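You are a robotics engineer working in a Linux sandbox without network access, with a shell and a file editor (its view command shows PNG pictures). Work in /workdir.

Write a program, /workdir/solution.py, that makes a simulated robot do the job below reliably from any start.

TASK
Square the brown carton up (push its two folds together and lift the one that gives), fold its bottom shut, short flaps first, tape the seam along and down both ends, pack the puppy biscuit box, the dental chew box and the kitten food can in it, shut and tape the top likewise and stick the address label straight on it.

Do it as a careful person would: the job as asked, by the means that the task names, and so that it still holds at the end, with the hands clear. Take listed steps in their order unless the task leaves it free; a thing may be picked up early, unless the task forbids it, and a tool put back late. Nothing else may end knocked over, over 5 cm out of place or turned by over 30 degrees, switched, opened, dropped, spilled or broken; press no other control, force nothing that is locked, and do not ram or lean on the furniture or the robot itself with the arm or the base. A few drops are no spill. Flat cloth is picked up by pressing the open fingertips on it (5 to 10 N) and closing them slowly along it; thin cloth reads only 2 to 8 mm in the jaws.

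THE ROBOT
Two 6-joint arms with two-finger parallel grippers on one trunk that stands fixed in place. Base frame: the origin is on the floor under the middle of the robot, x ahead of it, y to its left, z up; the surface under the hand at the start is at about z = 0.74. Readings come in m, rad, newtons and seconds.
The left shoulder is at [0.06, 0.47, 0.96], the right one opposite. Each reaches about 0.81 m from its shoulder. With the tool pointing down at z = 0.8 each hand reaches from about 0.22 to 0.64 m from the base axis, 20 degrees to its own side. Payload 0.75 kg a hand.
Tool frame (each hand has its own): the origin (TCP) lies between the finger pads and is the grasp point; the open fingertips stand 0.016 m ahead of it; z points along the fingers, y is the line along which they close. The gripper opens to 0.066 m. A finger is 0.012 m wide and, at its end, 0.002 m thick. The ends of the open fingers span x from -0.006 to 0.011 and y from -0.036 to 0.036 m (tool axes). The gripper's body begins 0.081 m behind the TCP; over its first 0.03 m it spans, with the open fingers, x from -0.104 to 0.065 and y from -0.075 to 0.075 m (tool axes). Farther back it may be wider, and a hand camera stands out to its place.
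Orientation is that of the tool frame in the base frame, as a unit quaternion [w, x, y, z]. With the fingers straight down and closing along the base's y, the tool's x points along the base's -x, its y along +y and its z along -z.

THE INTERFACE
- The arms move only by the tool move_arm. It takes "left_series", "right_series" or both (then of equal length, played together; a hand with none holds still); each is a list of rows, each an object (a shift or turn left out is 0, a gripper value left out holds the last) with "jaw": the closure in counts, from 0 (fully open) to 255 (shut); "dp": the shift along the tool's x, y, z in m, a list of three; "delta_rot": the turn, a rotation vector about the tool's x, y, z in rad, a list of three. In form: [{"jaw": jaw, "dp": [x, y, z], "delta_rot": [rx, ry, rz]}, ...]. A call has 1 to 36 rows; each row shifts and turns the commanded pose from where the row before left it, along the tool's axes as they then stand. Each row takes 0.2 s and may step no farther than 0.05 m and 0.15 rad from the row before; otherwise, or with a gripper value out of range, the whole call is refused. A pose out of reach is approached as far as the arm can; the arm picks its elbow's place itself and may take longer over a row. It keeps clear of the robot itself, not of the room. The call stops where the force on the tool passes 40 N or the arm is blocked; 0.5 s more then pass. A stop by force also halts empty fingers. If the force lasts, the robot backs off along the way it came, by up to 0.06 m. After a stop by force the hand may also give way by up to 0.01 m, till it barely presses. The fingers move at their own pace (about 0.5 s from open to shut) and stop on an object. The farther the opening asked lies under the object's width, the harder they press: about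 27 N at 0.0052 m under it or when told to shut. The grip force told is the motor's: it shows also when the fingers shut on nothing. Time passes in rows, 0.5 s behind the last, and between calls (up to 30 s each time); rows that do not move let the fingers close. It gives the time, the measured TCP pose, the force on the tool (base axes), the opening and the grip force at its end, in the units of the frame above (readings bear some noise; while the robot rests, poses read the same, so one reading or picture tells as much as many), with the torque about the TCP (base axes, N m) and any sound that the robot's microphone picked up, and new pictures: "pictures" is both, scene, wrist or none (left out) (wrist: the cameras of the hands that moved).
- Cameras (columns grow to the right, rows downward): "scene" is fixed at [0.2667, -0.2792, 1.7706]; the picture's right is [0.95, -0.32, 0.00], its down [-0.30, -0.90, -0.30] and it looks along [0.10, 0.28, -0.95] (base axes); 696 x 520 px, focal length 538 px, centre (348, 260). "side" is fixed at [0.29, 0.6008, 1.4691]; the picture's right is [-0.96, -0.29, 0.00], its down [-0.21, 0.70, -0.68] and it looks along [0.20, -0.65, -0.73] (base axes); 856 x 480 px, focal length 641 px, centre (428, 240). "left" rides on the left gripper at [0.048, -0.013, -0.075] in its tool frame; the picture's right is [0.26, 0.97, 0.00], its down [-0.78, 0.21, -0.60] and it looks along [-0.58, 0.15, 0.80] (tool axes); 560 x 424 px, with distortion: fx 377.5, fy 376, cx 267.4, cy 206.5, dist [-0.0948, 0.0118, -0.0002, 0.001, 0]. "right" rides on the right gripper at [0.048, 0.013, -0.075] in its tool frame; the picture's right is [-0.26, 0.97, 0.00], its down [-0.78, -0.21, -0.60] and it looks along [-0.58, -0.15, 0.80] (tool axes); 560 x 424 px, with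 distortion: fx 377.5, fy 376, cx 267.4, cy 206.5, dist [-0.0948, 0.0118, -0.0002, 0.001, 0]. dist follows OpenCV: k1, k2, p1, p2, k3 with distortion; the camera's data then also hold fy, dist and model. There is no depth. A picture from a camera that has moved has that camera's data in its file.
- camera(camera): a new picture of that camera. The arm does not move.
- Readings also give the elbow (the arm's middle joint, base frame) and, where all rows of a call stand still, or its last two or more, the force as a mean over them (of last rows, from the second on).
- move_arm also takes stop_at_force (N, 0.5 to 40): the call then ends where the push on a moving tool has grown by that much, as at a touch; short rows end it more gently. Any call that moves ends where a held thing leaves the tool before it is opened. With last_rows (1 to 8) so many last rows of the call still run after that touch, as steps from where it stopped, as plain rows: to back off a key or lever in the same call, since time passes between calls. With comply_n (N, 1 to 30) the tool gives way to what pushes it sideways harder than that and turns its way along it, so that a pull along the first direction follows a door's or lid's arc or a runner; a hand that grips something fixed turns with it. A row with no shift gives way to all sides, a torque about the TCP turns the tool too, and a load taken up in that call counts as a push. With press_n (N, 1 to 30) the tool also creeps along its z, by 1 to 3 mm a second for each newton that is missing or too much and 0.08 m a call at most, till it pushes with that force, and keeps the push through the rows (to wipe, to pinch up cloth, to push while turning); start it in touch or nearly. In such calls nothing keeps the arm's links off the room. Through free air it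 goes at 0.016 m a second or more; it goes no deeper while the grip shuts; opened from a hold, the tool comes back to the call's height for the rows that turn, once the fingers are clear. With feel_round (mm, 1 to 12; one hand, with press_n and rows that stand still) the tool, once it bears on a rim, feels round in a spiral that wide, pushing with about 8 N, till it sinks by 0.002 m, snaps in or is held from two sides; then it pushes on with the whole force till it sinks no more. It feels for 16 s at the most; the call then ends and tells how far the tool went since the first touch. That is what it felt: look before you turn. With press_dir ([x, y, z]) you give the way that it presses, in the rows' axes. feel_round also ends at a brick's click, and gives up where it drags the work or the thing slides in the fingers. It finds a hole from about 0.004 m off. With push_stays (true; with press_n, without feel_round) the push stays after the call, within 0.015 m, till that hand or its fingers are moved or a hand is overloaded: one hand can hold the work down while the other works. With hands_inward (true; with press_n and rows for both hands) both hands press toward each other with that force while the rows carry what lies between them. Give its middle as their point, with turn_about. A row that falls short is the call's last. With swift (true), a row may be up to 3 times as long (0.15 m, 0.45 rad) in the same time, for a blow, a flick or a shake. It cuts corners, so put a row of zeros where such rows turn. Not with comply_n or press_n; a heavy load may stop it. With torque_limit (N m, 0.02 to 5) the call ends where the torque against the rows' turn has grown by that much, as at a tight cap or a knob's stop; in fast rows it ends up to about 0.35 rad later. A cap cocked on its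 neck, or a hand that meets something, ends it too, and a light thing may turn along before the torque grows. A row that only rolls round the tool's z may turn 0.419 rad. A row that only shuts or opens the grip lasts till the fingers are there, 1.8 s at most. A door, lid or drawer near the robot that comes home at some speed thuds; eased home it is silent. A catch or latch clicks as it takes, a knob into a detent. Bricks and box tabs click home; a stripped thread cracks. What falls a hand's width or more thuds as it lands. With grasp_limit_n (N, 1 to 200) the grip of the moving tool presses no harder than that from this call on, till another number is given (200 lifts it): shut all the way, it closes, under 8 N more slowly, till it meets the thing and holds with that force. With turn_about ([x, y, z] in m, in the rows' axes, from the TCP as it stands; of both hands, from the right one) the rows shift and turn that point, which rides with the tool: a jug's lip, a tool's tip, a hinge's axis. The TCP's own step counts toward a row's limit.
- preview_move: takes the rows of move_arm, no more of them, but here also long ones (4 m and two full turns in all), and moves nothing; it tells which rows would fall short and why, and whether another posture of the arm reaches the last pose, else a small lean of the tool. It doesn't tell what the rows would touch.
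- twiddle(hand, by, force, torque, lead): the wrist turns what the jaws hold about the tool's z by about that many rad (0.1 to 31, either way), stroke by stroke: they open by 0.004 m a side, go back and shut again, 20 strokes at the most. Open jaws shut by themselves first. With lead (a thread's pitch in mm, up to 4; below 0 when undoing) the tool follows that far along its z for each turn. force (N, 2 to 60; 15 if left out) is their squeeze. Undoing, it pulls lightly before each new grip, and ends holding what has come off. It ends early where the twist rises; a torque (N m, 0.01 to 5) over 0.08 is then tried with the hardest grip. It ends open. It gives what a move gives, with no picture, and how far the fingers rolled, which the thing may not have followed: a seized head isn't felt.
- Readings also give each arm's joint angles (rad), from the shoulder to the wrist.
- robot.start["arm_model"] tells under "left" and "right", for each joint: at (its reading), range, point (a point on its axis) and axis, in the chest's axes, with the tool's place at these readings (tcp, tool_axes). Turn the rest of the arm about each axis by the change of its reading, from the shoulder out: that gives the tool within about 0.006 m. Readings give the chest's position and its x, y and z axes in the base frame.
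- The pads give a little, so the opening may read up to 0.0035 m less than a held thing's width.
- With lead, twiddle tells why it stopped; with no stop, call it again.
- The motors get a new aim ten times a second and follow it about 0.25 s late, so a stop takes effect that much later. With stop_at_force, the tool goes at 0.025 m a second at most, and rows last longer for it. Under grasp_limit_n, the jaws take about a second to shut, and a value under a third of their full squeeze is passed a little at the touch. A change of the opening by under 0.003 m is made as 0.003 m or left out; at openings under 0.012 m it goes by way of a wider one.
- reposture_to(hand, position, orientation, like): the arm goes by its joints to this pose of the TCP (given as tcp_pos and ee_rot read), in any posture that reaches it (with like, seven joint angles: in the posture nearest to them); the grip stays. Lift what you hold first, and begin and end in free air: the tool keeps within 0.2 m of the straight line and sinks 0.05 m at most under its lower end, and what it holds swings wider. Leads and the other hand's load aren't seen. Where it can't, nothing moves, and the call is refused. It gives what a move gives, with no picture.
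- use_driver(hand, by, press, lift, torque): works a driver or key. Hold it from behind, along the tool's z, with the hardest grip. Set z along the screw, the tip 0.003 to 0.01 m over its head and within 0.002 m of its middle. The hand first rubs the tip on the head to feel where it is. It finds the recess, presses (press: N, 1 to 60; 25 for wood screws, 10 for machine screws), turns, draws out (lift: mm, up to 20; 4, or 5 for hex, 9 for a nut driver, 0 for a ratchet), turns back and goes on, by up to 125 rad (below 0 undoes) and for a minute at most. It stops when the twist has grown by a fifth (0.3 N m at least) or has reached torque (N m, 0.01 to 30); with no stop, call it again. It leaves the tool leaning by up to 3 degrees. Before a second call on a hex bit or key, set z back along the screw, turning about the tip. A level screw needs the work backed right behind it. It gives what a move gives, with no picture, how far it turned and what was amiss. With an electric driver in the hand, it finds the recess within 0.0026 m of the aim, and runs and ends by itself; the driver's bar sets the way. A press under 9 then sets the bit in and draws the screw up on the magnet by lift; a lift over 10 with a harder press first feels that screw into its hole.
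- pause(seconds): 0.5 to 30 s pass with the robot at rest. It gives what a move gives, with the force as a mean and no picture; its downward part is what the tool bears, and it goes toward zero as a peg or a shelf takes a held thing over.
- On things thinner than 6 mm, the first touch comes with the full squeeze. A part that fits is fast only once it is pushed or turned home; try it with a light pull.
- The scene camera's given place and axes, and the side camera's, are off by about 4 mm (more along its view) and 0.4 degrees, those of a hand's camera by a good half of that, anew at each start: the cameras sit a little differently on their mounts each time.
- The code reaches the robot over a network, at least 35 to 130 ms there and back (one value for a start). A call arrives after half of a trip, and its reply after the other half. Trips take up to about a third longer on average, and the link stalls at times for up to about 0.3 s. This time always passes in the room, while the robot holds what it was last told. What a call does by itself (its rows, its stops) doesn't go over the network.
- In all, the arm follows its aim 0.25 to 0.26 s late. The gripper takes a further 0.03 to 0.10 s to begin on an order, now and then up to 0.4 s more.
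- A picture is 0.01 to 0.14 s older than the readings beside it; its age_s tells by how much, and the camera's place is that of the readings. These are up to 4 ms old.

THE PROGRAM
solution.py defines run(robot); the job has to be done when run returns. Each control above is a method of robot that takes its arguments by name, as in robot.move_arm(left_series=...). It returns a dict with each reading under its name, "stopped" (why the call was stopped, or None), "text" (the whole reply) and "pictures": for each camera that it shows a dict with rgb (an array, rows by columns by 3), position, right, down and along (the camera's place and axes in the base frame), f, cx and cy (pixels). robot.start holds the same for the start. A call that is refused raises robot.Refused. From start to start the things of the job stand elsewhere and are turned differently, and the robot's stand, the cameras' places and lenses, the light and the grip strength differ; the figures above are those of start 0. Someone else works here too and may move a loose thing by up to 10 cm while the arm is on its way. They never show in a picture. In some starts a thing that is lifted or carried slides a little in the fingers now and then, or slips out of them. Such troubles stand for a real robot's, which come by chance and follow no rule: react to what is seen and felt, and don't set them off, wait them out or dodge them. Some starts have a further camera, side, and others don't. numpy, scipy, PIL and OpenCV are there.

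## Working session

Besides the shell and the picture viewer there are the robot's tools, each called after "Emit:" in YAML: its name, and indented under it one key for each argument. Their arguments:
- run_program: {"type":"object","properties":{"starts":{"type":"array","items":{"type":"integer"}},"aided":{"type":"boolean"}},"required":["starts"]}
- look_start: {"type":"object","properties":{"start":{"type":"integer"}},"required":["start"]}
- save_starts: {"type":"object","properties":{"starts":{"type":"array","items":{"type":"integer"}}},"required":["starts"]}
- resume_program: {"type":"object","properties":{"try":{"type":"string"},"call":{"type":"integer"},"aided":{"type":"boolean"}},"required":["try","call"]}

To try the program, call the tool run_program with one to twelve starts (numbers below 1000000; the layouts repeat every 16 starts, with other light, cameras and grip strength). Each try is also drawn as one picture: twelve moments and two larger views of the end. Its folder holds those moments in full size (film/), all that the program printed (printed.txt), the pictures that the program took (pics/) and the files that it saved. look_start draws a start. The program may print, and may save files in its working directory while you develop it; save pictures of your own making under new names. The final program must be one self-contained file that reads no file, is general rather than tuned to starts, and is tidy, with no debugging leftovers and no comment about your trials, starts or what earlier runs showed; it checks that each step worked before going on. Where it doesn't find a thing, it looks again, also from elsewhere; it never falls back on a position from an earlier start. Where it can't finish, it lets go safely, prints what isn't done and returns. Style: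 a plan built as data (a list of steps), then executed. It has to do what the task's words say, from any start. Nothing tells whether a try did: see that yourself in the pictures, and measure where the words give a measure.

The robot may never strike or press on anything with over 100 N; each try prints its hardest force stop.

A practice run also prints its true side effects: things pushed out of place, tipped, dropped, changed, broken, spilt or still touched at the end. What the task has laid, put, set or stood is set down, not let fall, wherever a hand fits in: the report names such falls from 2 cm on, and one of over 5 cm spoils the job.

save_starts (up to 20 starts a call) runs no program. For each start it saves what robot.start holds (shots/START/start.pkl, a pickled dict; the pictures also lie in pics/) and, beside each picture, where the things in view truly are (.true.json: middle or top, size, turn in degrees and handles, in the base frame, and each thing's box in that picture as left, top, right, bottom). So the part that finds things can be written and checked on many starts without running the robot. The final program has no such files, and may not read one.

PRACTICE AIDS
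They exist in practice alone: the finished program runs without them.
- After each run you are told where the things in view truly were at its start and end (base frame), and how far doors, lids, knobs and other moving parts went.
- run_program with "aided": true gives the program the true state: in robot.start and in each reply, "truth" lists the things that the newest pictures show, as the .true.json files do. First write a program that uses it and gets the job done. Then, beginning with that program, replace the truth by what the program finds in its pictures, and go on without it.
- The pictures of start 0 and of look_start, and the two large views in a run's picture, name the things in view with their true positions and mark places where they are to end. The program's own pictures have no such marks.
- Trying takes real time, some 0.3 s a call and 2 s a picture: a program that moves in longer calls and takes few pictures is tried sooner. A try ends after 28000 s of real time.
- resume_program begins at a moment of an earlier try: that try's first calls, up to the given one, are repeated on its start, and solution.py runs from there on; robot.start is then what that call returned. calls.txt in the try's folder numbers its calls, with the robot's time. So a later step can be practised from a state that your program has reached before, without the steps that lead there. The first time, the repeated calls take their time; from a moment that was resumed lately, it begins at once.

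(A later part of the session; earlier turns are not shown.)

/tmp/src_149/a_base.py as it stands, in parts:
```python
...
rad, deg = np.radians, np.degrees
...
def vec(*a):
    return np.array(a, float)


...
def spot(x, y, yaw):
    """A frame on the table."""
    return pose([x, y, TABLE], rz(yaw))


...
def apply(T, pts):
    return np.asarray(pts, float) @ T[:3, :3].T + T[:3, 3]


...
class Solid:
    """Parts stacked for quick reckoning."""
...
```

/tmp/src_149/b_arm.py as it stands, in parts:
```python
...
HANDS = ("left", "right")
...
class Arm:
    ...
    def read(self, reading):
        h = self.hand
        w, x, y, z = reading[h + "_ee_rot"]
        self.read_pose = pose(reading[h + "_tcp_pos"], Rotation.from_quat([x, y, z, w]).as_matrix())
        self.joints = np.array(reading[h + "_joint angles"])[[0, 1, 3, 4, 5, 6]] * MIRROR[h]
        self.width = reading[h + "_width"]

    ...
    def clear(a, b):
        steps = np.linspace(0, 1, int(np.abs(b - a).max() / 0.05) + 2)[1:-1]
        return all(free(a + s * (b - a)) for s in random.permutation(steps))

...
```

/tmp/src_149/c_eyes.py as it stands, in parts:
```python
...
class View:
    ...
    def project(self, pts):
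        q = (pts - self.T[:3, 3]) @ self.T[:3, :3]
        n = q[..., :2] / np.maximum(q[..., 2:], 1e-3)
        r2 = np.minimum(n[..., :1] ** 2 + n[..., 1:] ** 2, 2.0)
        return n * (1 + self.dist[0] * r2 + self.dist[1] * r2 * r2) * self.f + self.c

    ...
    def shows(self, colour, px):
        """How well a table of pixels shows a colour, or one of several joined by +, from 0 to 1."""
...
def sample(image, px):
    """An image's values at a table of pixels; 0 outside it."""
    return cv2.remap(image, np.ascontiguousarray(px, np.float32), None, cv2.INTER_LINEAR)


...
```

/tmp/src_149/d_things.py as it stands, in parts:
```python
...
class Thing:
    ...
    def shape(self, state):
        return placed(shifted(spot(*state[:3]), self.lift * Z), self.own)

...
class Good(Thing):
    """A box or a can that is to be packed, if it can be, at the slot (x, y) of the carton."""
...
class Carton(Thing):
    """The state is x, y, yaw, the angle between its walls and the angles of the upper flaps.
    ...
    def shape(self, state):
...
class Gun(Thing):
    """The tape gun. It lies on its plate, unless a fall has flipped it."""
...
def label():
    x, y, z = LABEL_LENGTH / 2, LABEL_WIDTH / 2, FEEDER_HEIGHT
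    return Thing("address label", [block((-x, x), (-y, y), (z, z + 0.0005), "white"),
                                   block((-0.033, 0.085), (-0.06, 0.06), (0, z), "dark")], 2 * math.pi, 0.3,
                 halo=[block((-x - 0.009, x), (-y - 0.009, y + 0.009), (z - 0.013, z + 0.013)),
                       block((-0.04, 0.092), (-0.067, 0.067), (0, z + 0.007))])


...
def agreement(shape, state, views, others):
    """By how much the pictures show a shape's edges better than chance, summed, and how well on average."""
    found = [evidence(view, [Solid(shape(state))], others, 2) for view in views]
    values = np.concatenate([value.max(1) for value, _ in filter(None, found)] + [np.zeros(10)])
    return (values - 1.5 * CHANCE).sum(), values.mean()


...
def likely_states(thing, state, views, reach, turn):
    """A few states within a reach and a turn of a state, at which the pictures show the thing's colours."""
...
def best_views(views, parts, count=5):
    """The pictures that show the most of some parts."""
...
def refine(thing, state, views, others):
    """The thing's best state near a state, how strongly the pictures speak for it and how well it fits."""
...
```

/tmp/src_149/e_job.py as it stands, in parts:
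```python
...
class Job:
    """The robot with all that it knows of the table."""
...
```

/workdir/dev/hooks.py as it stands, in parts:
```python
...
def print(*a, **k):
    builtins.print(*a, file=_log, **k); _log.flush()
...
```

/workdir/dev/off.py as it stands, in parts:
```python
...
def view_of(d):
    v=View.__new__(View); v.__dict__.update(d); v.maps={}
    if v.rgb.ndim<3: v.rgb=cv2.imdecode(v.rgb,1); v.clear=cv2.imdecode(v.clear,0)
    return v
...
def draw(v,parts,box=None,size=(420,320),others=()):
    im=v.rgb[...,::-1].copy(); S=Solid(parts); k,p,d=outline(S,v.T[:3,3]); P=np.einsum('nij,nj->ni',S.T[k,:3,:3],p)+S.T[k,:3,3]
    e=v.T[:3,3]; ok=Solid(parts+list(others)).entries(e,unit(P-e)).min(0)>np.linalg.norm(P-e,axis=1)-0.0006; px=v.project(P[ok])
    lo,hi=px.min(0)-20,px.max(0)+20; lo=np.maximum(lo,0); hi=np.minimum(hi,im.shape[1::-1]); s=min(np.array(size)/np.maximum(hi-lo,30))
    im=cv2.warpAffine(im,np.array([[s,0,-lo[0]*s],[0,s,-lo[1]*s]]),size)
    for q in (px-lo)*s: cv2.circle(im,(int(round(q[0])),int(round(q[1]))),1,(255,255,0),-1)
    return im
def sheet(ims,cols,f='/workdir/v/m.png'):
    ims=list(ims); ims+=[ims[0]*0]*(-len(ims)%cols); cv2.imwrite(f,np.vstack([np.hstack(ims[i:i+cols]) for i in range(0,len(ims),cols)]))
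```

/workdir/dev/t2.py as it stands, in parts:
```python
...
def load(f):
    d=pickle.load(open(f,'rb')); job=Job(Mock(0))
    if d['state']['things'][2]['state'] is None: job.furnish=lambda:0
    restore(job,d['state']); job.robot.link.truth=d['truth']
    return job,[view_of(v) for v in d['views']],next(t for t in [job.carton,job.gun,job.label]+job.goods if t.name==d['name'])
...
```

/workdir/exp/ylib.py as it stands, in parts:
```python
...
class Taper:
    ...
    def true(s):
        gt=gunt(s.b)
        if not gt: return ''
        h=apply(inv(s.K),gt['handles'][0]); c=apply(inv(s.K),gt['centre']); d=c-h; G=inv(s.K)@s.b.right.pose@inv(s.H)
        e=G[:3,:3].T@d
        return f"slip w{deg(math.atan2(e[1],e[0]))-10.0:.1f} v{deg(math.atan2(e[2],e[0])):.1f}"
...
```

```bash
cd /workdir && ls runs/149_start400 | head -30; ls runs/149_start400/*.pkl | wc -l; cat dev/off.py; cat dev/v2.py; cat dev/hooks.py | head -120; grep -h "see\[30\] puppy\|see\[30\] dental\|see\[30\] kitten" runs/1[34]*/log.txt | awk '{print $2,$4}' | sort | uniq -c | awk '{printf "%s:%s×%s ", $2,$3,$1}'
```

```text
calls.txt
film
film.png
grip138.pkl
log.txt
look102.pkl
look122.pkl
look124.pkl
look143.pkl
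look171.pkl
look176.pkl
look200.pkl
look204.pkl
look214.pkl
look216.pkl
look220.pkl
look222.pkl
look226.pkl
look228.pkl
look232.pkl
look234.pkl
look238.pkl
look243.pkl
look248.pkl
look252.pkl
look254.pkl
look258.pkl
look260.pkl
look264.pkl
look266.pkl
105
import glob,pickle,sys,time,json
for f in sorted(glob.glob('/workdir/src/*.py')): exec(compile(open(f).read(),f,'exec'))
np.set_printoptions(suppress=True,precision=3,linewidth=220)
class Fake:
    class Refused(Exception): pass
    def __init__(s,start): s.start=start
def view_of(d):
    v=View.__new__(View); v.__dict__.update(d); v.maps={}
    if v.rgb.ndim<3: v.rgb=cv2.imdecode(v.rgb,1); v.clear=cv2.imdecode(v.clear,0)
    return v
class Mock:
    "kinematic stand-in for the robot"
    class Refused(Exception): pass
    def __init__(s,n):
        s.start=pickle.load(open(f'/workdir/shots/{n}/start.pkl','rb')); s.t=0; s.n=0; s.truth={}
        s.T={h:Arm(h,s.start).read_pose for h in HANDS}; s.w={h:OPEN for h in HANDS}; s.q={h:Arm(h,s.start).joints for h in HANDS}; s.A={h:Arm(h,s.start) for h in HANDS}
    def reading(s):
        r=dict(time=round(s.t,1),stopped=None,text='',pictures={}); s.n+=1
        for h in HANDS:
            q=solve(h,s.T[h])[0]; q=q-s.A[h].weight_lag(q); s.q[h]=q; T=forward(h,q)[0]; x,y,z,w=Rotation.from_matrix(T[:3,:3]).as_quat()
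            r.update({h+'_tcp_pos':T[:3,3].tolist(),h+'_ee_rot':[w,x,y,z],h+'_joint angles':np.insert(q*MIRROR[h],2,0).tolist(),h+'_wrist_force':[0,0,0],h+'_width':s.w[h]})
        return r
    def move_arm(s,left_series,right_series,grasp_limit_n=0):
        assert 1<=len(left_series)==len(right_series)<=36
        for h,rows in zip(HANDS,(left_series,right_series)):
            for r in rows:
                json.dumps(r); assert np.linalg.norm(r['dp'])<=0.05 and np.linalg.norm(r['delta_rot'])<=0.15 and 0<=r['jaw']<=255
                s.T[h]=s.T[h]@pose(r['dp'],rot(r['delta_rot'])); s.w[h]=OPEN*(1-r['jaw']/255)
        s.t+=0.2*len(left_series)+0.65; return s.reading()
    def reposture_to(s,hand,position,orientation,like):
        w,x,y,z=orientation; s.T[hand]=pose(position,Rotation.from_quat([x,y,z,w]).as_matrix()); s.t+=1; return s.reading()
    def camera(s,camera): s.n+=1; s.t+=0.1; return dict(text='',pictures={camera:s.start['pictures'][camera]})
def survey_of(run):
    d=pickle.load(open(f'/workdir/runs/{run}/views.pkl','rb')); r=Robot(Fake(d['start'])); e=Eyes(r); V=[view_of(v) for v in d['views']]
    for v in V:
        if v.camera in HANDS:
            for f in np.split(fingers(OPEN),2): v.hide(apply(v.T@inv(e.mount[v.camera]),np.vstack([f,f+0.004*X])),12)
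    return r,e,V,d['truth']

def draw(v,parts,box=None,size=(420,320),others=()):
    im=v.rgb[...,::-1].copy(); S=Solid(parts); k,p,d=outline(S,v.T[:3,3]); P=np.einsum('nij,nj->ni',S.T[k,:3,:3],p)+S.T[k,:3,3]
    e=v.T[:3,3]; ok=Solid(parts+list(others)).entries(e,unit(P-e)).min(0)>np.linalg.norm(P-e,axis=1)-0.0006; px=v.project(P[ok])
    lo,hi=px.min(0)-20,px.max(0)+20; lo=np.maximum(lo,0); hi=np.minimum(hi,im.shape[1::-1]); s=min(np.array(size)/np.maximum(hi-lo,30))
    im=cv2.warpAffine(im,np.array([[s,0,-lo[0]*s],[0,s,-lo[1]*s]]),size)
    for q in (px-lo)*s: cv2.circle(im,(int(round(q[0])),int(round(q[1]))),1,(255,255,0),-1)
    return im
def sheet(ims,cols,f='/workdir/v/m.png'):
    ims=list(ims); ims+=[ims[0]*0]*(-len(ims)%cols); cv2.imwrite(f,np.vstack([np.hstack(ims[i:i+cols]) for i in range(0,len(ims),cols)]))
exec(open('/workdir/dev/off.py').read())
ims=[]
for f in sys.argv[1:]:
    f,_,ks=f.partition('@'); d=pickle.load(open('/workdir/runs/'+f+'.pkl','rb')); V=[view_of(v) for v in d['views']]
    ims+=[cv2.resize(V[int(k)].rgb[...,::-1],(520,390)) for k in ks or '0']
sheet(ims,3)


# ======== development hooks
import pickle, builtins, time, zlib, base64, traceback
np.set_printoptions(suppress=True, precision=3, linewidth=220)
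_log = open('log.txt', 'w')
def print(*a, **k):
    builtins.print(*a, file=_log, **k); _log.flush()
def mm(v): return str(np.round(1000 * np.asarray(v)).astype(int).tolist()).replace(' ', '')
def ints(v): return str(np.round(np.asarray(v)).astype(int).tolist()).replace(' ', '')
class Link:
    def __init__(s, robot, n=0): s._r = robot; s.start = robot.start; s.n = n; s.Refused = robot.Refused; s.last = robot.start; s.truth = {}; s.t = 0; s.seen = {}; s.sounds = []
    def __getattr__(s, name):
        f = getattr(s._r, name)
        def call(**k):
            r = f(**k); s.n += 1; s.t = r.get('time', s.t)
            if name != 'camera': s.truth = {}; s.last = r
            s.truth.update({t['name']: t for t in r.get('truth', [])})
            for n, t in s.truth.items():
                if 'centre' in t and not n.startswith('brown carton'):
                    c = vec(*t['centre'])
                    if n in s.seen and np.linalg.norm(c - s.seen[n]) > 0.012 and c[2] < 0.79 and s.seen[n][2] < 0.79: print(f'   MOVED [{s.n}] {n} {mm(s.seen[n])}->{mm(c)}')
                    s.seen[n] = c
            for l in r['text'].split('\n'):
                if name != 'camera' and ':' in l and not any(w in l.split(':')[0] for w in ('time','tcp_pos','ee_rot','wrist_force','moment','width','finger_force','joint angles','elbow','chest','allow a turn','stops so far','mean force','truth')):
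                    if l.startswith('heard'): s.sounds.append(l[7:40])
                    else: print('   TXT', s.n, l[:150])
            return r
        return call
def carton_truth(T):
    o = ''
    if 'brown carton' in T: c = T['brown carton']; o = f"C{mm(c['centre'])} y{c['yaw']:.0f} t{c['tilt']} "
    w = [t['now'] for n, t in sorted(T.items()) if n.startswith('brown carton') and n.endswith('wall') and 'now' in t and 'back' not in n]
    if w: o += f'wall={w[0]:.0f} ' if w[0] > 5 else f'wall={w[0]:.1f} '
    for n, t in sorted(T.items()):
        if n.startswith('brown carton') and n.endswith('flap') and abs(t['now']) > 2.5: o += ''.join(w[0] for w in n.split()[2:4]) + f"={t['now']:.0f} "
    return o
def versus(job, thing):
    T = job.robot.link.truth
    if thing.name == 'brown carton':
        P = np.array([p.T[:3, 3] for p in thing.parts]); d = []
        for n, t in T.items():
            if n == 'brown carton' or n.startswith('brown carton') and n.endswith('wall'): e = P[::3] - t['centre']; d.append(e[np.linalg.norm(e, axis=1).argmin()])
        o = f'{mm(thing.state[:2])} {ints(deg(thing.state[2:]))}'
        if d: o += f' err{mm(np.mean(d, 0))}'
        if 'brown carton' in T: o += f" {wrap(deg(thing.state[2]) - T['brown carton']['yaw'], 90):.1f}"
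        return o + ' | ' + carton_truth(T)
    t = T.get('red tape gun' if 'gun' in thing.name else thing.name); o = f'{mm(thing.state[:2])} {deg(thing.state[2]):.0f}'
    if t is None: return o
    c = t['handles'][0] if 'gun' in thing.name else t['centre']
    return o + f" err{mm(thing.state[:2] - c[:2])} {wrap(deg(thing.state[2]) - t['yaw'], 90):.1f} z{c[2]} t{t.get('tilt')}"
JOB = []
def packed(v): return {k: cv2.imencode('.jpg', x, [1, 97])[1] if k == 'rgb' else cv2.imencode('.png', x)[1] if k == 'clear' else x for k, x in v.__dict__.items() if k != 'maps'}
_refine, _locate, _weigh, _move, _find, _survey = refine, locate, Job.weigh, Robot.move, Job.find, Job.survey
QS = []
def refine(*a):
    r = _refine(*a); QS.append(r[1:]); return r
def locate(thing, views, *a, **k):
    QS.clear(); j = JOB[0]; before = thing.state is not None and pickle.loads(pickle.dumps(snapshot(j))); ok = _locate(thing, views, *a, **k)
    print(f"  see[{j.robot.link.n}] {thing.name[:12]} q{max(QS)[1]:.2f}/{len(QS)} " + (versus(j, thing) if ok else 'NOT FOUND ' + carton_truth(j.robot.link.truth)))
    if KEEP or not ok: pickle.dump(dict(views=[packed(v) for v in views], truth=j.robot.link.truth, name=thing.name, state=snapshot(j), before=before), open(f'look{j.robot.link.n}.pkl', 'wb'))
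    return ok
def weigh(s, write, choices, *a, **k):
    c, v = _weigh(s, write, choices, *a, **k)
    print(f"  plan {getattr(write, 'func', write).__name__} {c:.1f}", ' '.join(f'{n}:{x}' for n, x in v.items() if x != choices[n][0])); return c, v
MARKS = {}; SPLIT = SNAP = False; SPLITS = (); NOW = [0]
def move(s, *legs, **k):
    if (SPLIT or NOW[0] in SPLITS) and len(legs) > 1: return all([move(s, l, **k) for l in legs])
    try: return _move(s, *legs, **k)
    finally:
        if legs[0].get('speed') != 1:
            L = s.link; hs = [h for h in HANDS if s.arm[h].push.any() or any(h in l or h in l.get('jaws', ()) for l in legs)]
            g, extra = L.truth.get('red tape gun'), ''
            if g and s.right.load.thing is JOB[0].gun and g['centre'][2] > 0.82:
                G = s.right.pose @ inv(s.right.load.grip); h = vec(*g['handles'][0]); d = unit(vec(*g['centre']) - h); e = G[:3, :3] @ unit([0.094, 0.0168, 0])
                P = h + rot(np.cross(e, d)) @ G[:3, :3] @ (ROLLER - 0.029 * Z); K = inv(JOB[0].carton.frame)
                if 'brown carton' in L.truth:
                    c = L.truth['brown carton']; yaw = JOB[0].carton.state[2]; yaw += rad(wrap(c['yaw'] - deg(yaw), 90)); o = vec(*c['centre']) - JOB[0].carton.frame[:3, 3]
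                    K = inv(pose(vec(*c['centre']) - np.sign(o @ rz(yaw)[:, 1]) * 0.087 * rz(yaw)[:, 1] + 0.053 * Z, rz(yaw)))
                print(f"   g[{L.n}] goal{mm(apply(K, apply(s.right.goal, s.right.load.touch)))} m{mm(K[:3, :3] @ s.right.miss)} true{mm(apply(K, P))} off{mm(K[:3, :3] @ s.right.offset)} p{np.linalg.norm(s.right.push):.0f} F{ints(K[:3, :3] @ L.last['right_wrist_force'])} w{1000 * s.right.width:.0f} lm{mm(s.left.miss)}", ','.join(L.sounds)); L.sounds.clear(); hs = None
            if hs is not None: print(f"   .[{L.n}]", ' '.join(f"{h[0]}{mm(apply(s.arm[h].goal, s.arm[h].load.touch))} m{mm(s.arm[h].miss)} F{ints(L.last[h + '_wrist_force'])} w{1000 * s.arm[h].width:.0f}" for h in hs if h in legs[-1] or h in legs[-1].get('jaws', ()) or h in legs[-1].get('push', ()) or not any(o in legs[-1] or o in legs[-1].get('jaws', ()) for o in HANDS)), carton_truth(L.truth), ','.join(L.sounds)); L.sounds.clear()
            MARKS[f'c{L.n}'] = pickle.loads(pickle.dumps(snapshot(JOB[0])))
            if SNAP: L.camera(camera=JOB[0].eyes.fixed[-1])
Job.weigh, Robot.move = weigh, move
_measure_grip = measure_grip
def measure_grip(job):
    state = _measure_grip(job); grip = gun_grip(*state); job.robot.link.camera(camera='scene'); g = job.robot.link.truth.get('red tape gun'); G = job.robot.right.pose @ inv(grip)
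    print(f"  grip[{job.robot.link.n}] {mm(grip[:3, 3])} {state[0]:.1f} sw{state[3]:.1f} q{max(QS[-5:])[1]:.2f}", g and f"err handle{mm(apply(G, 0.029 * Z) - g['handles'][0])} centre{mm(apply(G, [0.094, 0.0168, 0.029]) - g['centre'])}")
    pickle.dump(dict(views=[packed(v) for v in job.views], truth=job.robot.link.truth, tool=job.robot.right.pose, state=snapshot(job)), open(f'grip{job.robot.link.n}.pkl', 'wb'))
    return state
def snapshot(job):
    return dict(things=[{k: v for k, v in t.__dict__.items() if k not in ('own', 'doubts', 'halo')} for t in [job.carton, job.gun, job.label] + job.goods], names=[t.name for t in job.things], edge=job.edge, gun_place=job.gun_place,
                arms={h: {k: v for k, v in a.__dict__.items() if k != 'load'} for h, a in job.robot.arm.items()}, loads={h: (a.load.thing and a.load.thing.name, {k: v for k, v in a.load.__dict__.items() if k not in ('thing', 'parts')}) for h, a in job.robot.arm.items()}, grip_limit=job.robot.grip_limit, trim=job.eyes.trim, mount=job.eyes.mount, fixed=job.eyes.fixed, n=job.robot.link.n)
def restore(job, S):
    for t, d in zip([job.carton, job.gun, job.label] + job.goods, S['things']): t.__dict__.update({k: v for k, v in d.items() if k not in ('slot', 'sure', 'mass', 'centre', 'halo')})
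    job.things = [t for t in job.things if t.name in S['names']]; job.edge = S['edge']; job.gun_place = S.get('gun_place', job.gun.frame); job.furnish()
    for h in HANDS: job.robot.arm[h].__dict__.update(S['arms'][h])
    for h, (name, d) in S.get('loads', {}).items():
        l = job.robot.arm[h].load; l.__dict__.update(d); l.thing = next((t for t in job.things if t.name == name), None); l.parts = placed(inv(l.grip), l.thing.own) if l.thing else []
    job.robot.grip_limit = S.get('grip_limit', FULL_GRIP)
    job.eyes.trim, job.eyes.mount, job.eyes.fixed = S['trim'], S['mount'], S['fixed']
KEEP, FIRST, LAST, STATE0 = True, 0, 99, None
def run(robot):
    S = pickle.loads(zlib.decompress(base64.b64decode(STATE0))) if STATE0 else None
    link = Link(robot, S['n'] if S else 0)
    if S:
        pics = {c: dict(rgb=np.zeros((4, 4, 3)), right=X, down=Y, along=Z, position=Z, f=1, cx=1, cy=1) for c in HANDS}
        link.start = dict(robot.start, pictures=pics)
    job = Job(link); JOB.append(job); states = {}
    if S: restore(job, S)
    try:
        if 'experiment' in globals(): experiment(job)
        for k, step in enumerate(PLAN):
            if not FIRST <= k <= LAST: continue
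            if k: states[k] = pickle.loads(pickle.dumps(snapshot(job))); pickle.dump(states, open('state.pkl', 'wb'))
            NOW[0] = k; print(f'STEP {k} {step.what} [{link.n}] t={link.t}')
            if not carry_out(job, step._replace(done=lambda job, done=step.done: done(job) or print('  CHECK FAILED'))): print('NOT DONE', step.what); break
        else:
            states[min(LAST, len(PLAN) - 1) + 1] = snapshot(job); pickle.dump(states, open('state.pkl', 'wb')); print('ALL DONE')
    except Exception:
dental:q0.68/3×1 dental:q0.69/3×1 dental:q0.71/3×1 dental:q0.73/2×1 dental:q0.74/2×1 dental:q0.74/3×2 dental:q0.75/2×1 dental:q0.75/3×1 dental:q0.76/3×3 dental:q0.77/3×3 dental:q0.78/2×4 dental:q0.78/3×5 dental:q0.79/2×2 dental:q0.79/3×1 dental:q0.80/2×2 dental:q0.81/3×2 dental:q0.81/4×1 dental:q0.82/2×2 dental:q0.82/3×1 dental:q0.82/4×1 dental:q0.83/2×2 dental:q0.83/3×1 dental:q0.84/2×3 dental:q0.84/3×1 dental:q0.85/2×4 dental:q0.85/3×3 dental:q0.86/2×3 dental:q0.86/3×3 dental:q0.87/2×8 dental:q0.87/3×1 dental:q0.88/2×2 dental:q0.88/3×3 dental:q0.88/4×1 dental:q0.89/3×1 dental:q0.90/2×1 dental:q0.90/3×1 dental:q0.91/2×2 dental:q0.91/3×1 dental:q0.92/3×1 kitten:q0.77/4×1 kitten:q0.78/4×2 kitten:q0.79/4×6 kitten:q0.80/4×6 kitten:q0.81/4×4 kitten:q0.82/4×6 kitten:q0.83/4×16 kitten:q0.84/4×10 kitten:q0.85/4×9 kitten:q0.86/4×9 kitten:q0.87/4×3 kitten:q0.88/4×3 kitten:q0.89/4×3 puppy:q0.43/4×1 puppy:q0.45/4×2 puppy:q0.55/4×1 puppy:q0.57/3×1 puppy:q0.58/3×1 puppy:q0.59/3×1 puppy:q0.60/3×1 puppy:q0.63/4×1 puppy:q0.64/4×1 puppy:q0.66/2×1 puppy:q0.67/2×1 puppy:q0.67/3×1 puppy:q0.68/2×1 puppy:q0.68/3×3 puppy:q0.69/2×1 puppy:q0.69/3×2 puppy:q0.69/4×1 puppy:q0.70/2×1 puppy:q0.71/3×3 puppy:q0.72/3×1 puppy:q0.72/4×1 puppy:q0.73/3×1 puppy:q0.73/4×1 puppy:q0.74/4×1 puppy:q0.75/2×3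 puppy:q0.75/3×2 puppy:q0.76/3×1 puppy:q0.76/4×1 puppy:q0.77/4×1 puppy:q0.78/2×2 puppy:q0.78/3×1 puppy:q0.78/4×1 puppy:q0.79/2×2 puppy:q0.79/3×3 puppy:q0.80/2×2 puppy:q0.80/3×2 puppy:q0.81/2×2 puppy:q0.81/3×1 puppy:q0.81/4×2 puppy:q0.82/2×1 puppy:q0.83/2×2 puppy:q0.84/2×3 puppy:q0.84/3×1 puppy:q0.84/4×1 puppy:q0.85/2×2 puppy:q0.85/3×3 puppy:q0.85/4×1 puppy:q0.86/2×2 puppy:q0.86/3×1 puppy:q0.87/2×1 puppy:q0.88/2×2 puppy:q0.88/4×1 puppy:q0.90/2×2 
```

```bash
cd /workdir && grep -H "see\[30\] puppy" runs/1[234]*/log.txt | grep "q0.[3456]" | cut -c1-140; cat src/c_eyes.py | sed -n 1,110p; python3 - <<'E'
import pickle
d=pickle.load(open('/workdir/runs/149_start400/look30.pkl','rb')); print(d.keys(), d['name'], len(d['views'])); 
for k,t in d['truth'].items():
    if 'carton' not in k: print(k, t.get('centre'), t.get('yaw'), t.get('size'))
E
```

```text
runs/124_start11/log.txt:  see[30] puppy biscui q0.58/4 [494,109] -74 err[8,4] 0.5 z0.759 t0
runs/124_start12/log.txt:  see[30] puppy biscui q0.63/3 [429,140] 102 err[-2,-2] -0.7 z0.759 t0
runs/124_start4/log.txt:  see[30] puppy biscui q0.64/3 [471,215] -90 err[4,0] -0.5 z0.759 t0
runs/130_start13/log.txt:  see[30] puppy biscui q0.69/3 [452,120] 76 err[-2,-4] -0.2 z0.759 t0
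runs/130_start20/log.txt:  see[30] puppy biscui q0.58/3 [471,214] 89 err[4,-1] -0.6 z0.759 t0
runs/130_start5/log.txt:  see[30] puppy biscui q0.59/3 [465,172] -100 err[1,4] 1.2 z0.759 t0
runs/130_start9/log.txt:  see[30] puppy biscui q0.69/3 [482,123] 15 err[5,2] -0.2 z0.759 t0
runs/132_start20/log.txt:  see[30] puppy biscui q0.57/3 [471,213] 89 err[4,-2] -0.6 z0.759 t0
runs/132_start32/log.txt:  see[30] puppy biscui q0.69/2 [445,137] -86 err[0,-1] -0.1 z0.759 t0
runs/132_start40/log.txt:  see[30] puppy biscui q0.45/4 [425,103] -92 err[1,0] -0.0 z0.759 t0
runs/132_start43/log.txt:  see[30] puppy biscui q0.60/3 [492,108] -74 err[6,3] -0.0 z0.759 t0
runs/132_start9/log.txt:  see[30] puppy biscui q0.69/4 [481,123] 15 err[4,2] -0.3 z0.759 t0
runs/136_start100/log.txt:  see[30] puppy biscui q0.68/3 [471,211] -90 err[4,-4] -0.2 z0.759 t0
runs/136_start40/log.txt:  see[30] puppy biscui q0.63/4 [424,103] 88 err[0,0] 0.2 z0.759 t0
runs/136_start43/log.txt:  see[30] puppy biscui q0.67/3 [492,108] -74 err[6,3] 0.1 z0.759 t0
runs/141_start208/log.txt:  see[30] puppy biscui q0.68/3 [446,136] 95 err[1,-1] 0.6 z0.759 t0
runs/141_start212/log.txt:  see[30] puppy biscui q0.68/2 [470,214] -90 err[3,-1] -0.5 z0.759 t0
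runs/144_start304/log.txt:  see[30] puppy biscui q0.64/4 [445,140] 94 err[0,3] 0.4 z0.759 t0
runs/144_start312/log.txt:  see[30] puppy biscui q0.66/2 [425,102] -92 err[1,-1] -0.4 z0.759 t0
runs/144_start318/log.txt:  see[30] puppy biscui q0.43/4 NOT FOUND C[454,-135,742] y-78 t0 
runs/147_start312/log.txt:  see[30] puppy biscui q0.68/3 [425,102] 88 err[1,-1] -0.4 z0.759 t0
runs/148_start312/log.txt:  see[30] puppy biscui q0.67/2 [425,102] -92 err[1,-1] -0.3 z0.759 t0
runs/149_start400/log.txt:  see[30] puppy biscui q0.45/4 [351,338] 81 err[-94,201] -12.7 z0.759 t0
runs/149_start411/log.txt:  see[30] puppy biscui q0.55/4 [493,108] 106 err[7,3] -0.1 z0.759 t0


# ---------------------------------------------------------------- the cameras

# Bounds of log(red / green), log(green / blue) and log(brightness), each against the picture's greys.
COLOURS = {"card": ((0.10, 0.60), (0.17, 1.20), (-1.8, 9)), "orange": ((0.28, 1.20), (0.33, 9), (-1.5, 9)),
           "red": ((0.62, 9), (-0.3, 0.45), (-2, 9)), "green": ((-9, -0.22), (-9, 9), (-2, 9)),
           "purple": ((-0.1, 9), (-9, -0.18), (-2, 9)), "white": ((-0.13, 0.13), (-0.15, 0.17), (0.2, 9)),
           "grey": ((-0.10, 0.10), (-0.12, 0.14), (-0.6, 0.3)), "dark": ((-0.2, 0.12), (-0.3, 0.15), (-9, -0.3)),
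           "any": ((-9, 9), (-9, 9), (-9, 9))}
FINGERTIPS = np.array([(0.0027, side * 0.0333, TIP) for side in (-1, 1)])


class View:
    """A picture with its camera: T is the camera's pose (right, down, along) in the base frame."""

    def __init__(self, camera, data):
        self.camera, self.rgb = camera, np.ascontiguousarray(data["rgb"], np.uint8)
        u, _, vt = np.linalg.svd(np.column_stack([data["right"], data["down"], data["along"]]))
        self.T = self.read_pose = pose(data["position"], u @ vt)
        self.f, self.c = vec(data["f"], data.get("fy", data["f"])), vec(data["cx"], data["cy"])
        self.dist = np.asarray(data.get("dist", np.zeros(5)), float)
        self.clear = np.ones(self.rgb.shape[:2], np.uint8)
        self.joints, self.lag, self.maps = None, None, {}

    def project(self, pts):
        q = (pts - self.T[:3, 3]) @ self.T[:3, :3]
        n = q[..., :2] / np.maximum(q[..., 2:], 1e-3)
        r2 = np.minimum(n[..., :1] ** 2 + n[..., 1:] ** 2, 2.0)
        return n * (1 + self.dist[0] * r2 + self.dist[1] * r2 * r2) * self.f + self.c

    def rays(self, px):
        """Unit rays through pixels, in the camera's axes."""
        n = bent = (px - self.c) / self.f
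        for _ in range(6):
            r2 = (n * n).sum(-1, keepdims=True)
            n = bent / (1 + self.dist[0] * r2 + self.dist[1] * r2 * r2)
        return unit(np.concatenate([n, np.ones_like(n[..., :1])], -1))

    def hide(self, pts, rim):
        """Mark where a convex piece of the robot blocks the picture, with a rim of some pixels."""
        pts = pts[(pts - self.T[:3, 3]) @ self.T[:3, 2] > 0.01]
        if len(pts) > 2:
            hull = cv2.convexHull(self.project(pts).astype(np.int32))
            cv2.fillConvexPoly(self.clear, hull, 0)
            cv2.polylines(self.clear, [hull], True, 0, 2 * rim)

    def shows(self, colour, px):
        """How well a table of pixels shows a colour, or one of several joined by +, from 0 to 1."""
        if colour not in self.maps:
            r, g, b = np.log(cv2.blur(self.rgb, (3, 3)) + np.float32(8)).transpose(2, 0, 1)
            tones = np.stack([r - g, g - b, np.maximum(r, g)])
            some = tones[:, ::4, ::4][:, (self.clear[::4, ::4] > 0) & (g[::4, ::4] > math.log(70))]
            some = some[:, (np.abs(some[0]) < 0.12) & (np.abs(some[1] - 0.04) < 0.15)]
            tones -= (np.median(some, axis=1) if some.shape[1] > 200 else vec(0, 0.04, 5))[:, None, None]
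            inside = [np.minimum.reduce([np.minimum(tone - low, high - tone) for tone, (low, high) in
                                         zip(tones, COLOURS[name])]) for name in colour.split("+")]
            self.maps[colour] = (255 * np.clip(0.5 + np.max(inside, axis=0) / 0.08, 0, 1)).astype(np.uint8)
        return sample(self.maps[colour], px) / np.float32(255)


def sample(image, px):
    """An image's values at a table of pixels; 0 outside it."""
    return cv2.remap(image, np.ascontiguousarray(px, np.float32), None, cv2.INTER_LINEAR)


class Eyes:
    """The cameras, and how they and the arms' joints truly stand against their readings."""

    def __init__(self, robot):
        self.robot = robot
        start = {camera: View(camera, data) for camera, data in robot.link.start["pictures"].items()}
        self.fixed = [camera for camera in start if camera not in HANDS]
        self.mount = {hand: inv(robot.arm[hand].read_pose) @ start[hand].T for hand in HANDS}
        self.trim = {camera: np.eye(4) for camera in start}

    def shoot(self, camera):
        view = View(camera, self.robot.link.camera(camera=camera)["pictures"][camera])
        if camera in HANDS:
            arm = self.robot.arm[camera]
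            view.joints, view.lag = arm.joints, arm.weight_lag(arm.joints)
        view.T = self.place(view)
        for hand, arm in self.robot.arm.items():
            if hand != camera:
                for part in arm_parts(hand, arm.true_joints, arm.width):
                    view.hide(skin([part], 0.05), 5)
            elif arm.width > OPEN - 0.003:
                for finger in np.split(fingers(arm.width), 2):
                    view.hide(apply(arm.pose, np.vstack([finger, finger + 0.004 * X])), 12)
            else:
                view.clear[round(view.project(apply(arm.pose, TIP * Z))[1]) - 12:] = 0
        return view

    def place(self, view):
        """Where the camera truly was for a picture."""
        T = view.read_pose @ self.trim[view.camera]
        if view.camera not in HANDS:
            return T
        error = self.robot.arm[view.camera].error(view.lag)
        return forward(view.camera, view.joints + error)[0] @ inv(forward(view.camera, view.joints)[0]) @ T

    def poses(self, hand, eye, target):
        """Tool poses, one for each roll, that show the target in the part of the picture above the fingers."""
        ahead = aim(target - eye, x=vec(0.01, -1, 0.02))
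        return [pose(eye, ahead @ rz(roll) @ rx(rad(-11))) @ inv(self.mount[hand])
                for roll in rad(np.arange(0, 360, 15))]

    def calibrate(self, views):
        """Adjust the cameras' mounts and the joints so that the pictures agree, and show the fingertips where they are."""
        track, seen_in, rays = tracks(views)
dict_keys(['views', 'truth', 'name', 'state', 'before']) kitten food can 18
puppy biscuit box [0.445, 0.137, 0.759] -86.0 [0.105, 0.052, 0.038]
dental chew box [0.316, 0.192, 0.756] 68.0 [0.08, 0.045, 0.032]
kitten food can [0.369, 0.095, 0.759] -88.0 [0.056, 0.056, 0.038]
address label [0.575, 0.147, 0.815] -90.0 [0.076, 0.114, 0.0]
orange ball [0.327, 0.301, 0.762] -90.0 [0.032, 0.032, 0.032]
blue ball [0.389, 0.301, 0.762] -90.0 [0.032, 0.032, 0.032]
green ball [0.327, 0.363, 0.762] -90.0 [0.032, 0.032, 0.032]
ball stand [0.358, 0.332, 0.744] -90.0 [0.104, 0.104, 0.008]
yellow ball [0.389, 0.363, 0.762] -90.0 [0.032, 0.032, 0.032]
red tape gun [0.474, -0.515, 0.769] 5.0 [0.307, 0.125, 0.058]
thumb nut [0.47, 0.27, 0.747] -90.0 [0.032, 0.032, 0.014]
```

```bash
cd /workdir && cat > dev/pb.py <<'E'
exec(open('/workdir/dev/off.py').read())
def load(f):
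    d=pickle.load(open('/workdir/runs/'+f+'.pkl','rb')); V=[view_of(v) for v in d['views']]
    j=Job.__new__(Job); 
    carton,gun,lab=Carton(),Gun(),label()
    goods=[Good("puppy biscuit box", (0.105, 0.052, 0.038), "orange+white", (0.0, -0.05)),Good("dental chew box", (0.08, 0.045, 0.032), "green+white", (0.036, 0.05)),Good("kitten food can", (0.056, 0.056, 0.038), "purple+white", (-0.043, 0.05))]
    things=[carton,gun,lab]+goods
    for t,s in zip(things,d['state']['things']): t.__dict__.update({k:v for k,v in s.items() if k not in('sure',)})
    return d,V,things
if __name__=='__main__':
    d,V,things=load(sys.argv[1]); g=things[3]; t=d['truth'][g.name]; true=vec(*t['centre'][:2],rad(t['yaw']))
    others=[Solid([p for x in things[:3] for p in x.parts])]
    print('true', refine(g,true,V,others))
    for s in likely_states(g,vec(0.42,things[2].state[1]-0.01,0),V,(0.2,0.2),4): print(s, refine(g,s,V,others))
    st=refine(g,true,V,others)[0]; B=best_views(V,g.shape(st)); ims=[]
    for v in B: print(v.camera, agreement(g.shape,st,[v],others)); ims.append(draw(v,g.shape(st),size=(360,270)))
    for v in B:
        w=copy.copy(v); v.shows('orange+white',np.zeros((1,1,2))); v.shows('orange',np.zeros((1,1,2))); w.rgb=np.dstack([v.maps['orange+white'],v.maps['orange'],v.maps['orange']]); ims.append(draw(w,g.shape(st),size=(360,270)))
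    sheet(ims,5)
E
python3 dev/pb.py 149_start400/look30
```

```text
true (array([ 0.447,  0.135, -1.5  ]), np.float64(105.73907258734107), np.float64(0.5157940256884511))
[0.275 0.466 1.701] (array([0.275, 0.464, 1.633]), np.float64(28.779266333580026), np.float64(0.543892087572712))
[ 0.27   0.467 -1.521] (array([ 0.273,  0.468, -1.573]), np.float64(31.179460746049894), np.float64(0.5687884547073265))
[0.261 0.417 1.467] (array([0.269, 0.413, 1.517]), np.float64(19.828192801773543), np.float64(0.44473133431951495))
[0.353 0.339 1.382] (array([0.351, 0.338, 1.406]), np.float64(35.85365152778103), np.float64(0.4352967982180417))
left (np.float64(21.570162203907962), np.float64(0.46465772674738903))
left (np.float64(27.09264701977372), np.float64(0.546296791088852))
left (np.float64(23.813155095279214), np.float64(0.4713176625559656))
left (np.float64(23.03525077998638), np.float64(0.5531346239558943))
left (np.float64(-1.772142511606219), np.float64(0.26996368624396244))
```

View /workdir/v/m.png

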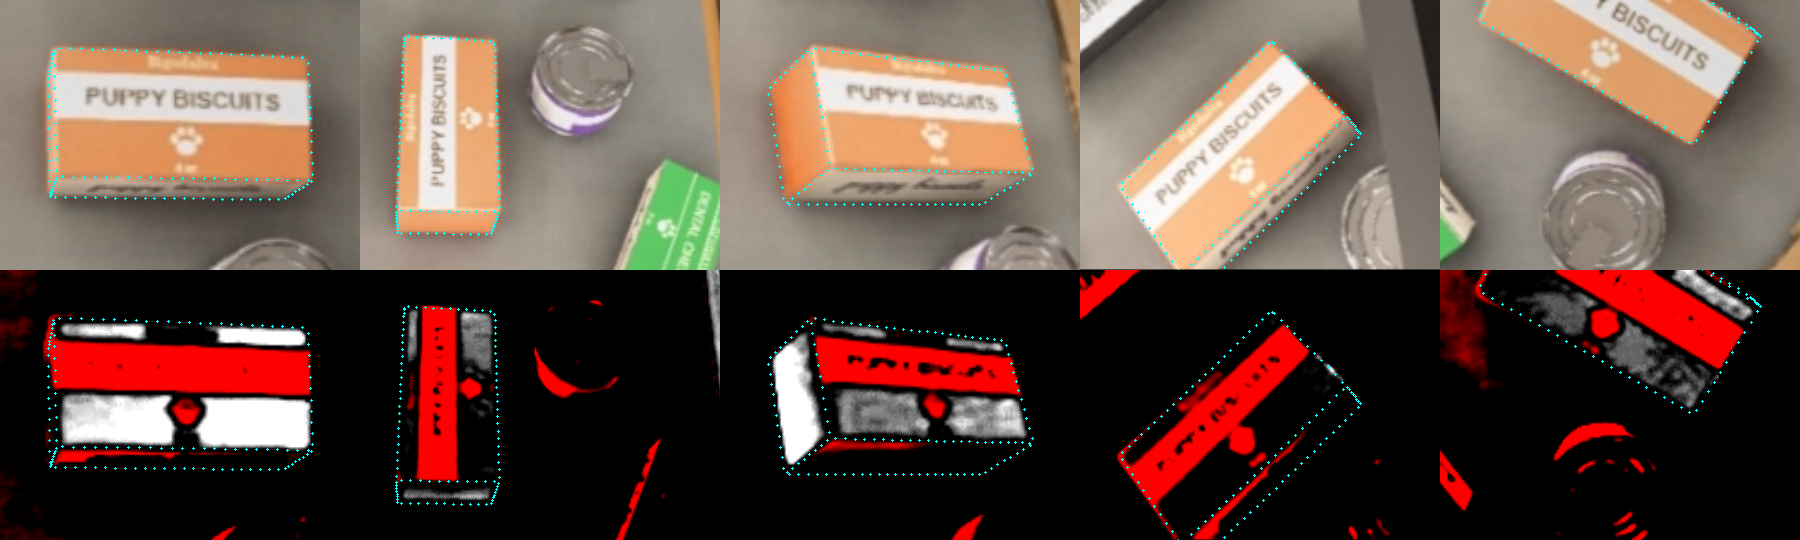

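```bash
cd /workdir && cat > dev/pb2.py <<'E'
__name__='x'
exec(open('/workdir/dev/pb.py').read())
import os
def tones(v):
    r, g, b = np.log(cv2.blur(v.rgb, (3, 3)) + np.float32(8)).transpose(2, 0, 1)
    t = np.stack([r - g, g - b, np.maximum(r, g)])
    some = t[:, ::4, ::4][:, (v.clear[::4, ::4] > 0) & (g[::4, ::4] > math.log(70))]
    some = some[:, (np.abs(some[0]) < 0.12) & (np.abs(some[1] - 0.04) < 0.15)]
    base=(np.median(some, axis=1) if some.shape[1] > 200 else vec(0, 0.04, 5))
    return (t-base[:,None,None]).transpose(1,2,0).astype(np.float32),base
seen=set()
for f in sorted(glob.glob('/workdir/runs/1[2-4]*/look30.pkl')):
    run=f.split('/')[-2]; st=run.split('start')[1]
    if st in seen: continue
    seen.add(st)
    d,V,things=load(run+'/look30'); g=things[3]; t=d['truth'].get(g.name)
    if not t or things[0].state is None: continue
    s=vec(*t['centre'][:2],rad(t['yaw']))
    if g.state is not None and np.linalg.norm(g.state[:2]-s[:2])<0.02: s=g.state
    pts=apply(spot(*s),[(x,y,0.038) for x in np.linspace(-.045,.045,12) for y in np.linspace(-.021,.021,8)])
    cp=apply(things[0].frame,[(x,y,0.008) for x in np.linspace(-.1,.1,8) for y in np.linspace(-.04,.04,4)])
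    rows=[];C=[]
    for v in V:
        if v.camera not in HANDS: continue
        T,b=tones(v)
        px=v.project(pts)[None]
        if sample(v.clear,px).mean()>0.9:
            x=sample(T,px)[0]; x=x[x[:,0]>np.percentile(x[:,0],55)]; rows.append(np.median(x,0))
        px=v.project(cp)[None]
        if sample(v.clear,px).mean()>0.9: C.append(np.median(sample(T,px)[0],0))
    if rows and C: print(st, 'box min',np.min(rows,0).round(2),'med',np.median(rows,0).round(2),' card med',np.median(C,0).round(2),'max',np.max(C,0).round(2))
E
python3 dev/pb2.py 2>&1 | sort -k4 | cut -c1-130 | awk 'NR<=22 || NR%6==0'
```

```text
205 box min [-0.    0.09  0.34] med [0.31 0.31 0.39]  card med [0.19 0.29 0.32] max [0.2  0.3  0.44]
100 box min [-0.01  0.01  0.17] med [0.31 0.38 0.44]  card med [0.15 0.28 0.24] max [0.21 0.3  0.38]
4 box min [-0.01  0.04  0.36] med [0.37 0.39 0.46]  card med [0.18 0.29 0.24] max [0.2  0.3  0.37]
304 box min [-0.02 -0.    0.3 ] med [0.31 0.35 0.42]  card med [0.19 0.29 0.32] max [0.2  0.3  0.52]
400 box min [-0.03  0.02  0.28] med [0.28 0.29 0.38]  card med [0.19 0.29 0.31] max [0.2  0.3  0.38]
108 box min [-0.03  0.02  0.41] med [0.29 0.37 0.44]  card med [0.19 0.28 0.28] max [0.2  0.29 0.4 ]
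5 box min [-0.04 -0.11  0.42] med [0.31 0.34 0.51]  card med [0.19 0.28 0.29] max [0.2  0.28 0.41]
308 box min [0.   0.   0.48] med [0.38 0.43 0.49]  card med [0.2  0.3  0.23] max [0.22 0.32 0.36]
204 box min [0.   0.02 0.43] med [0.45 0.48 0.52]  card med [0.2  0.3  0.28] max [0.21 0.31 0.39]
7 box min [0.   0.03 0.35] med [0.33 0.36 0.45]  card med [0.19 0.28 0.33] max [0.2  0.28 0.46]
407 box min [0.03 0.14 0.34] med [0.26 0.29 0.42]  card med [0.18 0.27 0.32] max [0.19 0.28 0.57]
408 box min [0.04 0.09 0.32] med [0.21 0.34 0.43]  card med [0.19 0.28 0.37] max [0.2  0.29 0.46]
307 box min [0.05 0.09 0.41] med [0.28 0.39 0.46]  card med [0.19 0.28 0.27] max [0.2  0.29 0.43]
106 box min [0.06 0.13 0.28] med [0.4 0.6 0.5]  card med [0.19 0.28 0.31] max [0.21 0.29 0.42]
20 box min [0.07 0.1  0.36] med [0.34 0.35 0.45]  card med [0.19 0.29 0.23] max [0.21 0.32 0.4 ]
318 box min [0.07 0.2  0.3 ] med [0.11 0.23 0.41]  card med [0.17 0.27 0.33] max [0.19 0.28 0.41]
312 box min [0.08 0.14 0.32] med [0.37 0.4  0.51]  card med [0.2  0.29 0.32] max [0.21 0.29 0.38]
115 box min [0.09 0.14 0.37] med [0.44 0.56 0.52]  card med [0.19 0.27 0.23] max [0.2  0.28 0.4 ]
410 box min [0.1  0.07 0.35] med [0.53 0.63 0.66]  card med [0.19 0.3  0.3 ] max [0.21 0.3  0.32]
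411 box min [0.1  0.07 0.36] med [0.3  0.3  0.38]  card med [0.19 0.28 0.27] max [0.2  0.28 0.35]
13 box min [0.11 0.16 0.37] med [0.29 0.4  0.42]  card med [0.19 0.27 0.28] max [0.2  0.29 0.37]
305 box min [0.11 0.23 0.29] med [0.37 0.47 0.34]  card med [0.18 0.27 0.35] max [0.19 0.29 0.51]
405 box min [0.12 0.12 0.41] med [0.46 0.51 0.55]  card med [0.19 0.29 0.31] max [0.2  0.3  0.35]
12 box min [0.14 0.12 0.41] med [0.4  0.44 0.46]  card med [0.2  0.29 0.29] max [0.2  0.3  0.39]
315 box min [0.18 0.12 0.32] med [0.27 0.36 0.43]  card med [0.19 0.27 0.28] max [0.19 0.27 0.38]
19 box min [0.21 0.18 0.51] med [0.52 0.65 0.62]  card med [0.2  0.29 0.25] max [0.21 0.3  0.33]
319 box min [0.24 0.26 0.28] med [0.32 0.33 0.43]  card med [0.19 0.29 0.32] max [0.2  0.3  0.36]
32 box min [0.3  0.22 0.42] med [0.43 0.49 0.47]  card med [0.19 0.28 0.32] max [0.21 0.3  0.4 ]
6 box min [0.37 0.29 0.44] med [0.49 0.6  0.51]  card med [0.19 0.27 0.28] max [0.2 0.3 0.4]
34 box min [0.46 0.55 0.5 ] med [0.52 0.61 0.6 ]  card med [0.2  0.29 0.29] max [0.21 0.3  0.36]
```

```bash
cd /workdir && python3 - <<'E'
import json,glob,os
for n in range(16):
    fs=glob.glob(f'/workdir/shots/{n}/pics/*scene*.true.json') or glob.glob(f'/workdir/shots/{n}/**/*.true.json',recursive=True)
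    T={}
    for f in glob.glob(f'/workdir/shots/{n}/**/*.true.json',recursive=True):
        d=json.load(open(f)); d=d if isinstance(d,list) else d.get('things',d)
        for t in d: T[t['name']]=t
    if 'address label' not in T: print(n,list(T)[:5]); continue
    ly=T['address label']['centre'][1]
    g=[(round(T[k]['centre'][0],2),round(T[k]['centre'][1]-ly,2)) for k in ("puppy biscuit box","dental chew box","kitten food can") if k in T]
    o=sorted((round(t['centre'][1]-ly,2),k) for k,t in T.items() if 'centre' in t and t['centre'][1]>ly-0.05 and k not in ("puppy biscuit box","dental chew box","kitten food can",'address label') and 'carton' not in k)[:3]
    print(n,round(ly,2),g,o)
E
grep -h "puppy biscui q" runs/1[34]*/log.txt | grep -v "NOT FOUND" | awk '{print substr($4,2,3)}' | sort | uniq -c | tr '\n' ' '; grep -H "NOT FOUND" runs/1[34]*/log.txt | grep -v 149_start400 | awk '{print $3,$4}' | sort | uniq -c
```

```text
0 0.15 [(0.45, -0.01), (0.32, 0.05), (0.37, -0.05)] [(0.12, 'thumb nut'), (0.15, 'blue ball'), (0.15, 'orange ball')]
1 0.15 [(0.48, -0.06), (0.31, 0.08), (0.32, -0.06)] [(0.15, 'blue ball'), (0.15, 'orange ball')]
2 0.05 [(0.42, 0.07), (0.39, -0.02), (0.29, -0.02)] [(-0.0, 'label feeder'), (0.17, 'pompom teaser'), (0.17, 'thumb nut')]
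3 0.12 [(0.41, -0.05), (0.32, 0.05), (0.29, -0.05)] [(-0.0, 'label feeder'), (0.09, 'pompom teaser'), (0.1, 'thumb nut')]
4 0.2 [(0.47, 0.01), (0.36, 0.1), (0.33, -0.02)] [(0.17, 'thumb nut'), (0.2, 'blue ball'), (0.2, 'orange ball')]
5 0.15 [(0.46, 0.02), (0.31, 0.05), (0.34, -0.1)] [(0.0, 'label feeder'), (0.12, 'pompom teaser'), (0.12, 'thumb nut')]
6 0.06 [(0.4, -0.03), (0.35, 0.09), (0.29, -0.01)] []
7 0.13 [(0.48, 0.02), (0.34, 0.09), (0.36, -0.04)] [(0.14, 'thumb nut'), (0.17, 'blue ball'), (0.17, 'orange ball')]
8 0.09 [(0.42, 0.01), (0.39, 0.13), (0.32, -0.01)] [(0.21, 'blue ball'), (0.21, 'orange ball')]
9 0.12 [(0.48, 0.0), (0.33, 0.08), (0.34, -0.02)] [(0.15, 'pompom teaser'), (0.15, 'thumb nut'), (0.18, 'blue ball')]
10 0.09 [(0.42, 0.03), (0.3, 0.06), (0.29, -0.05)] [(0.16, 'blue ball'), (0.16, 'orange ball')]
11 0.08 [(0.49, 0.02), (0.35, 0.06), (0.33, -0.05)] [(0.19, 'thumb nut'), (0.22, 'blue ball'), (0.22, 'orange ball')]
12 0.15 [(0.43, -0.01), (0.33, 0.1), (0.28, -0.13)] [(0.2, 'blue ball')]
13 0.12 [(0.45, 0.01), (0.38, 0.11), (0.32, -0.04)] [(-0.0, 'label feeder'), (0.15, 'pompom teaser'), (0.15, 'thumb nut')]
14 0.13 [(0.43, -0.03), (0.4, 0.07), (0.32, -0.08)] [(0.14, 'thumb nut'), (0.17, 'blue ball'), (0.17, 'orange ball')]
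15 0.11 [(0.48, 0.02), (0.33, 0.1), (0.36, -0.02)] [(0.16, 'thumb nut'), (0.19, 'blue ball'), (0.19, 'orange ball')]
     26 0.4      75 0.5      87 0.6     169 0.7     131 0.8       2 0.9       9 brown carton
      9 kitten food
     16 puppy biscui
     72 tape gun
```

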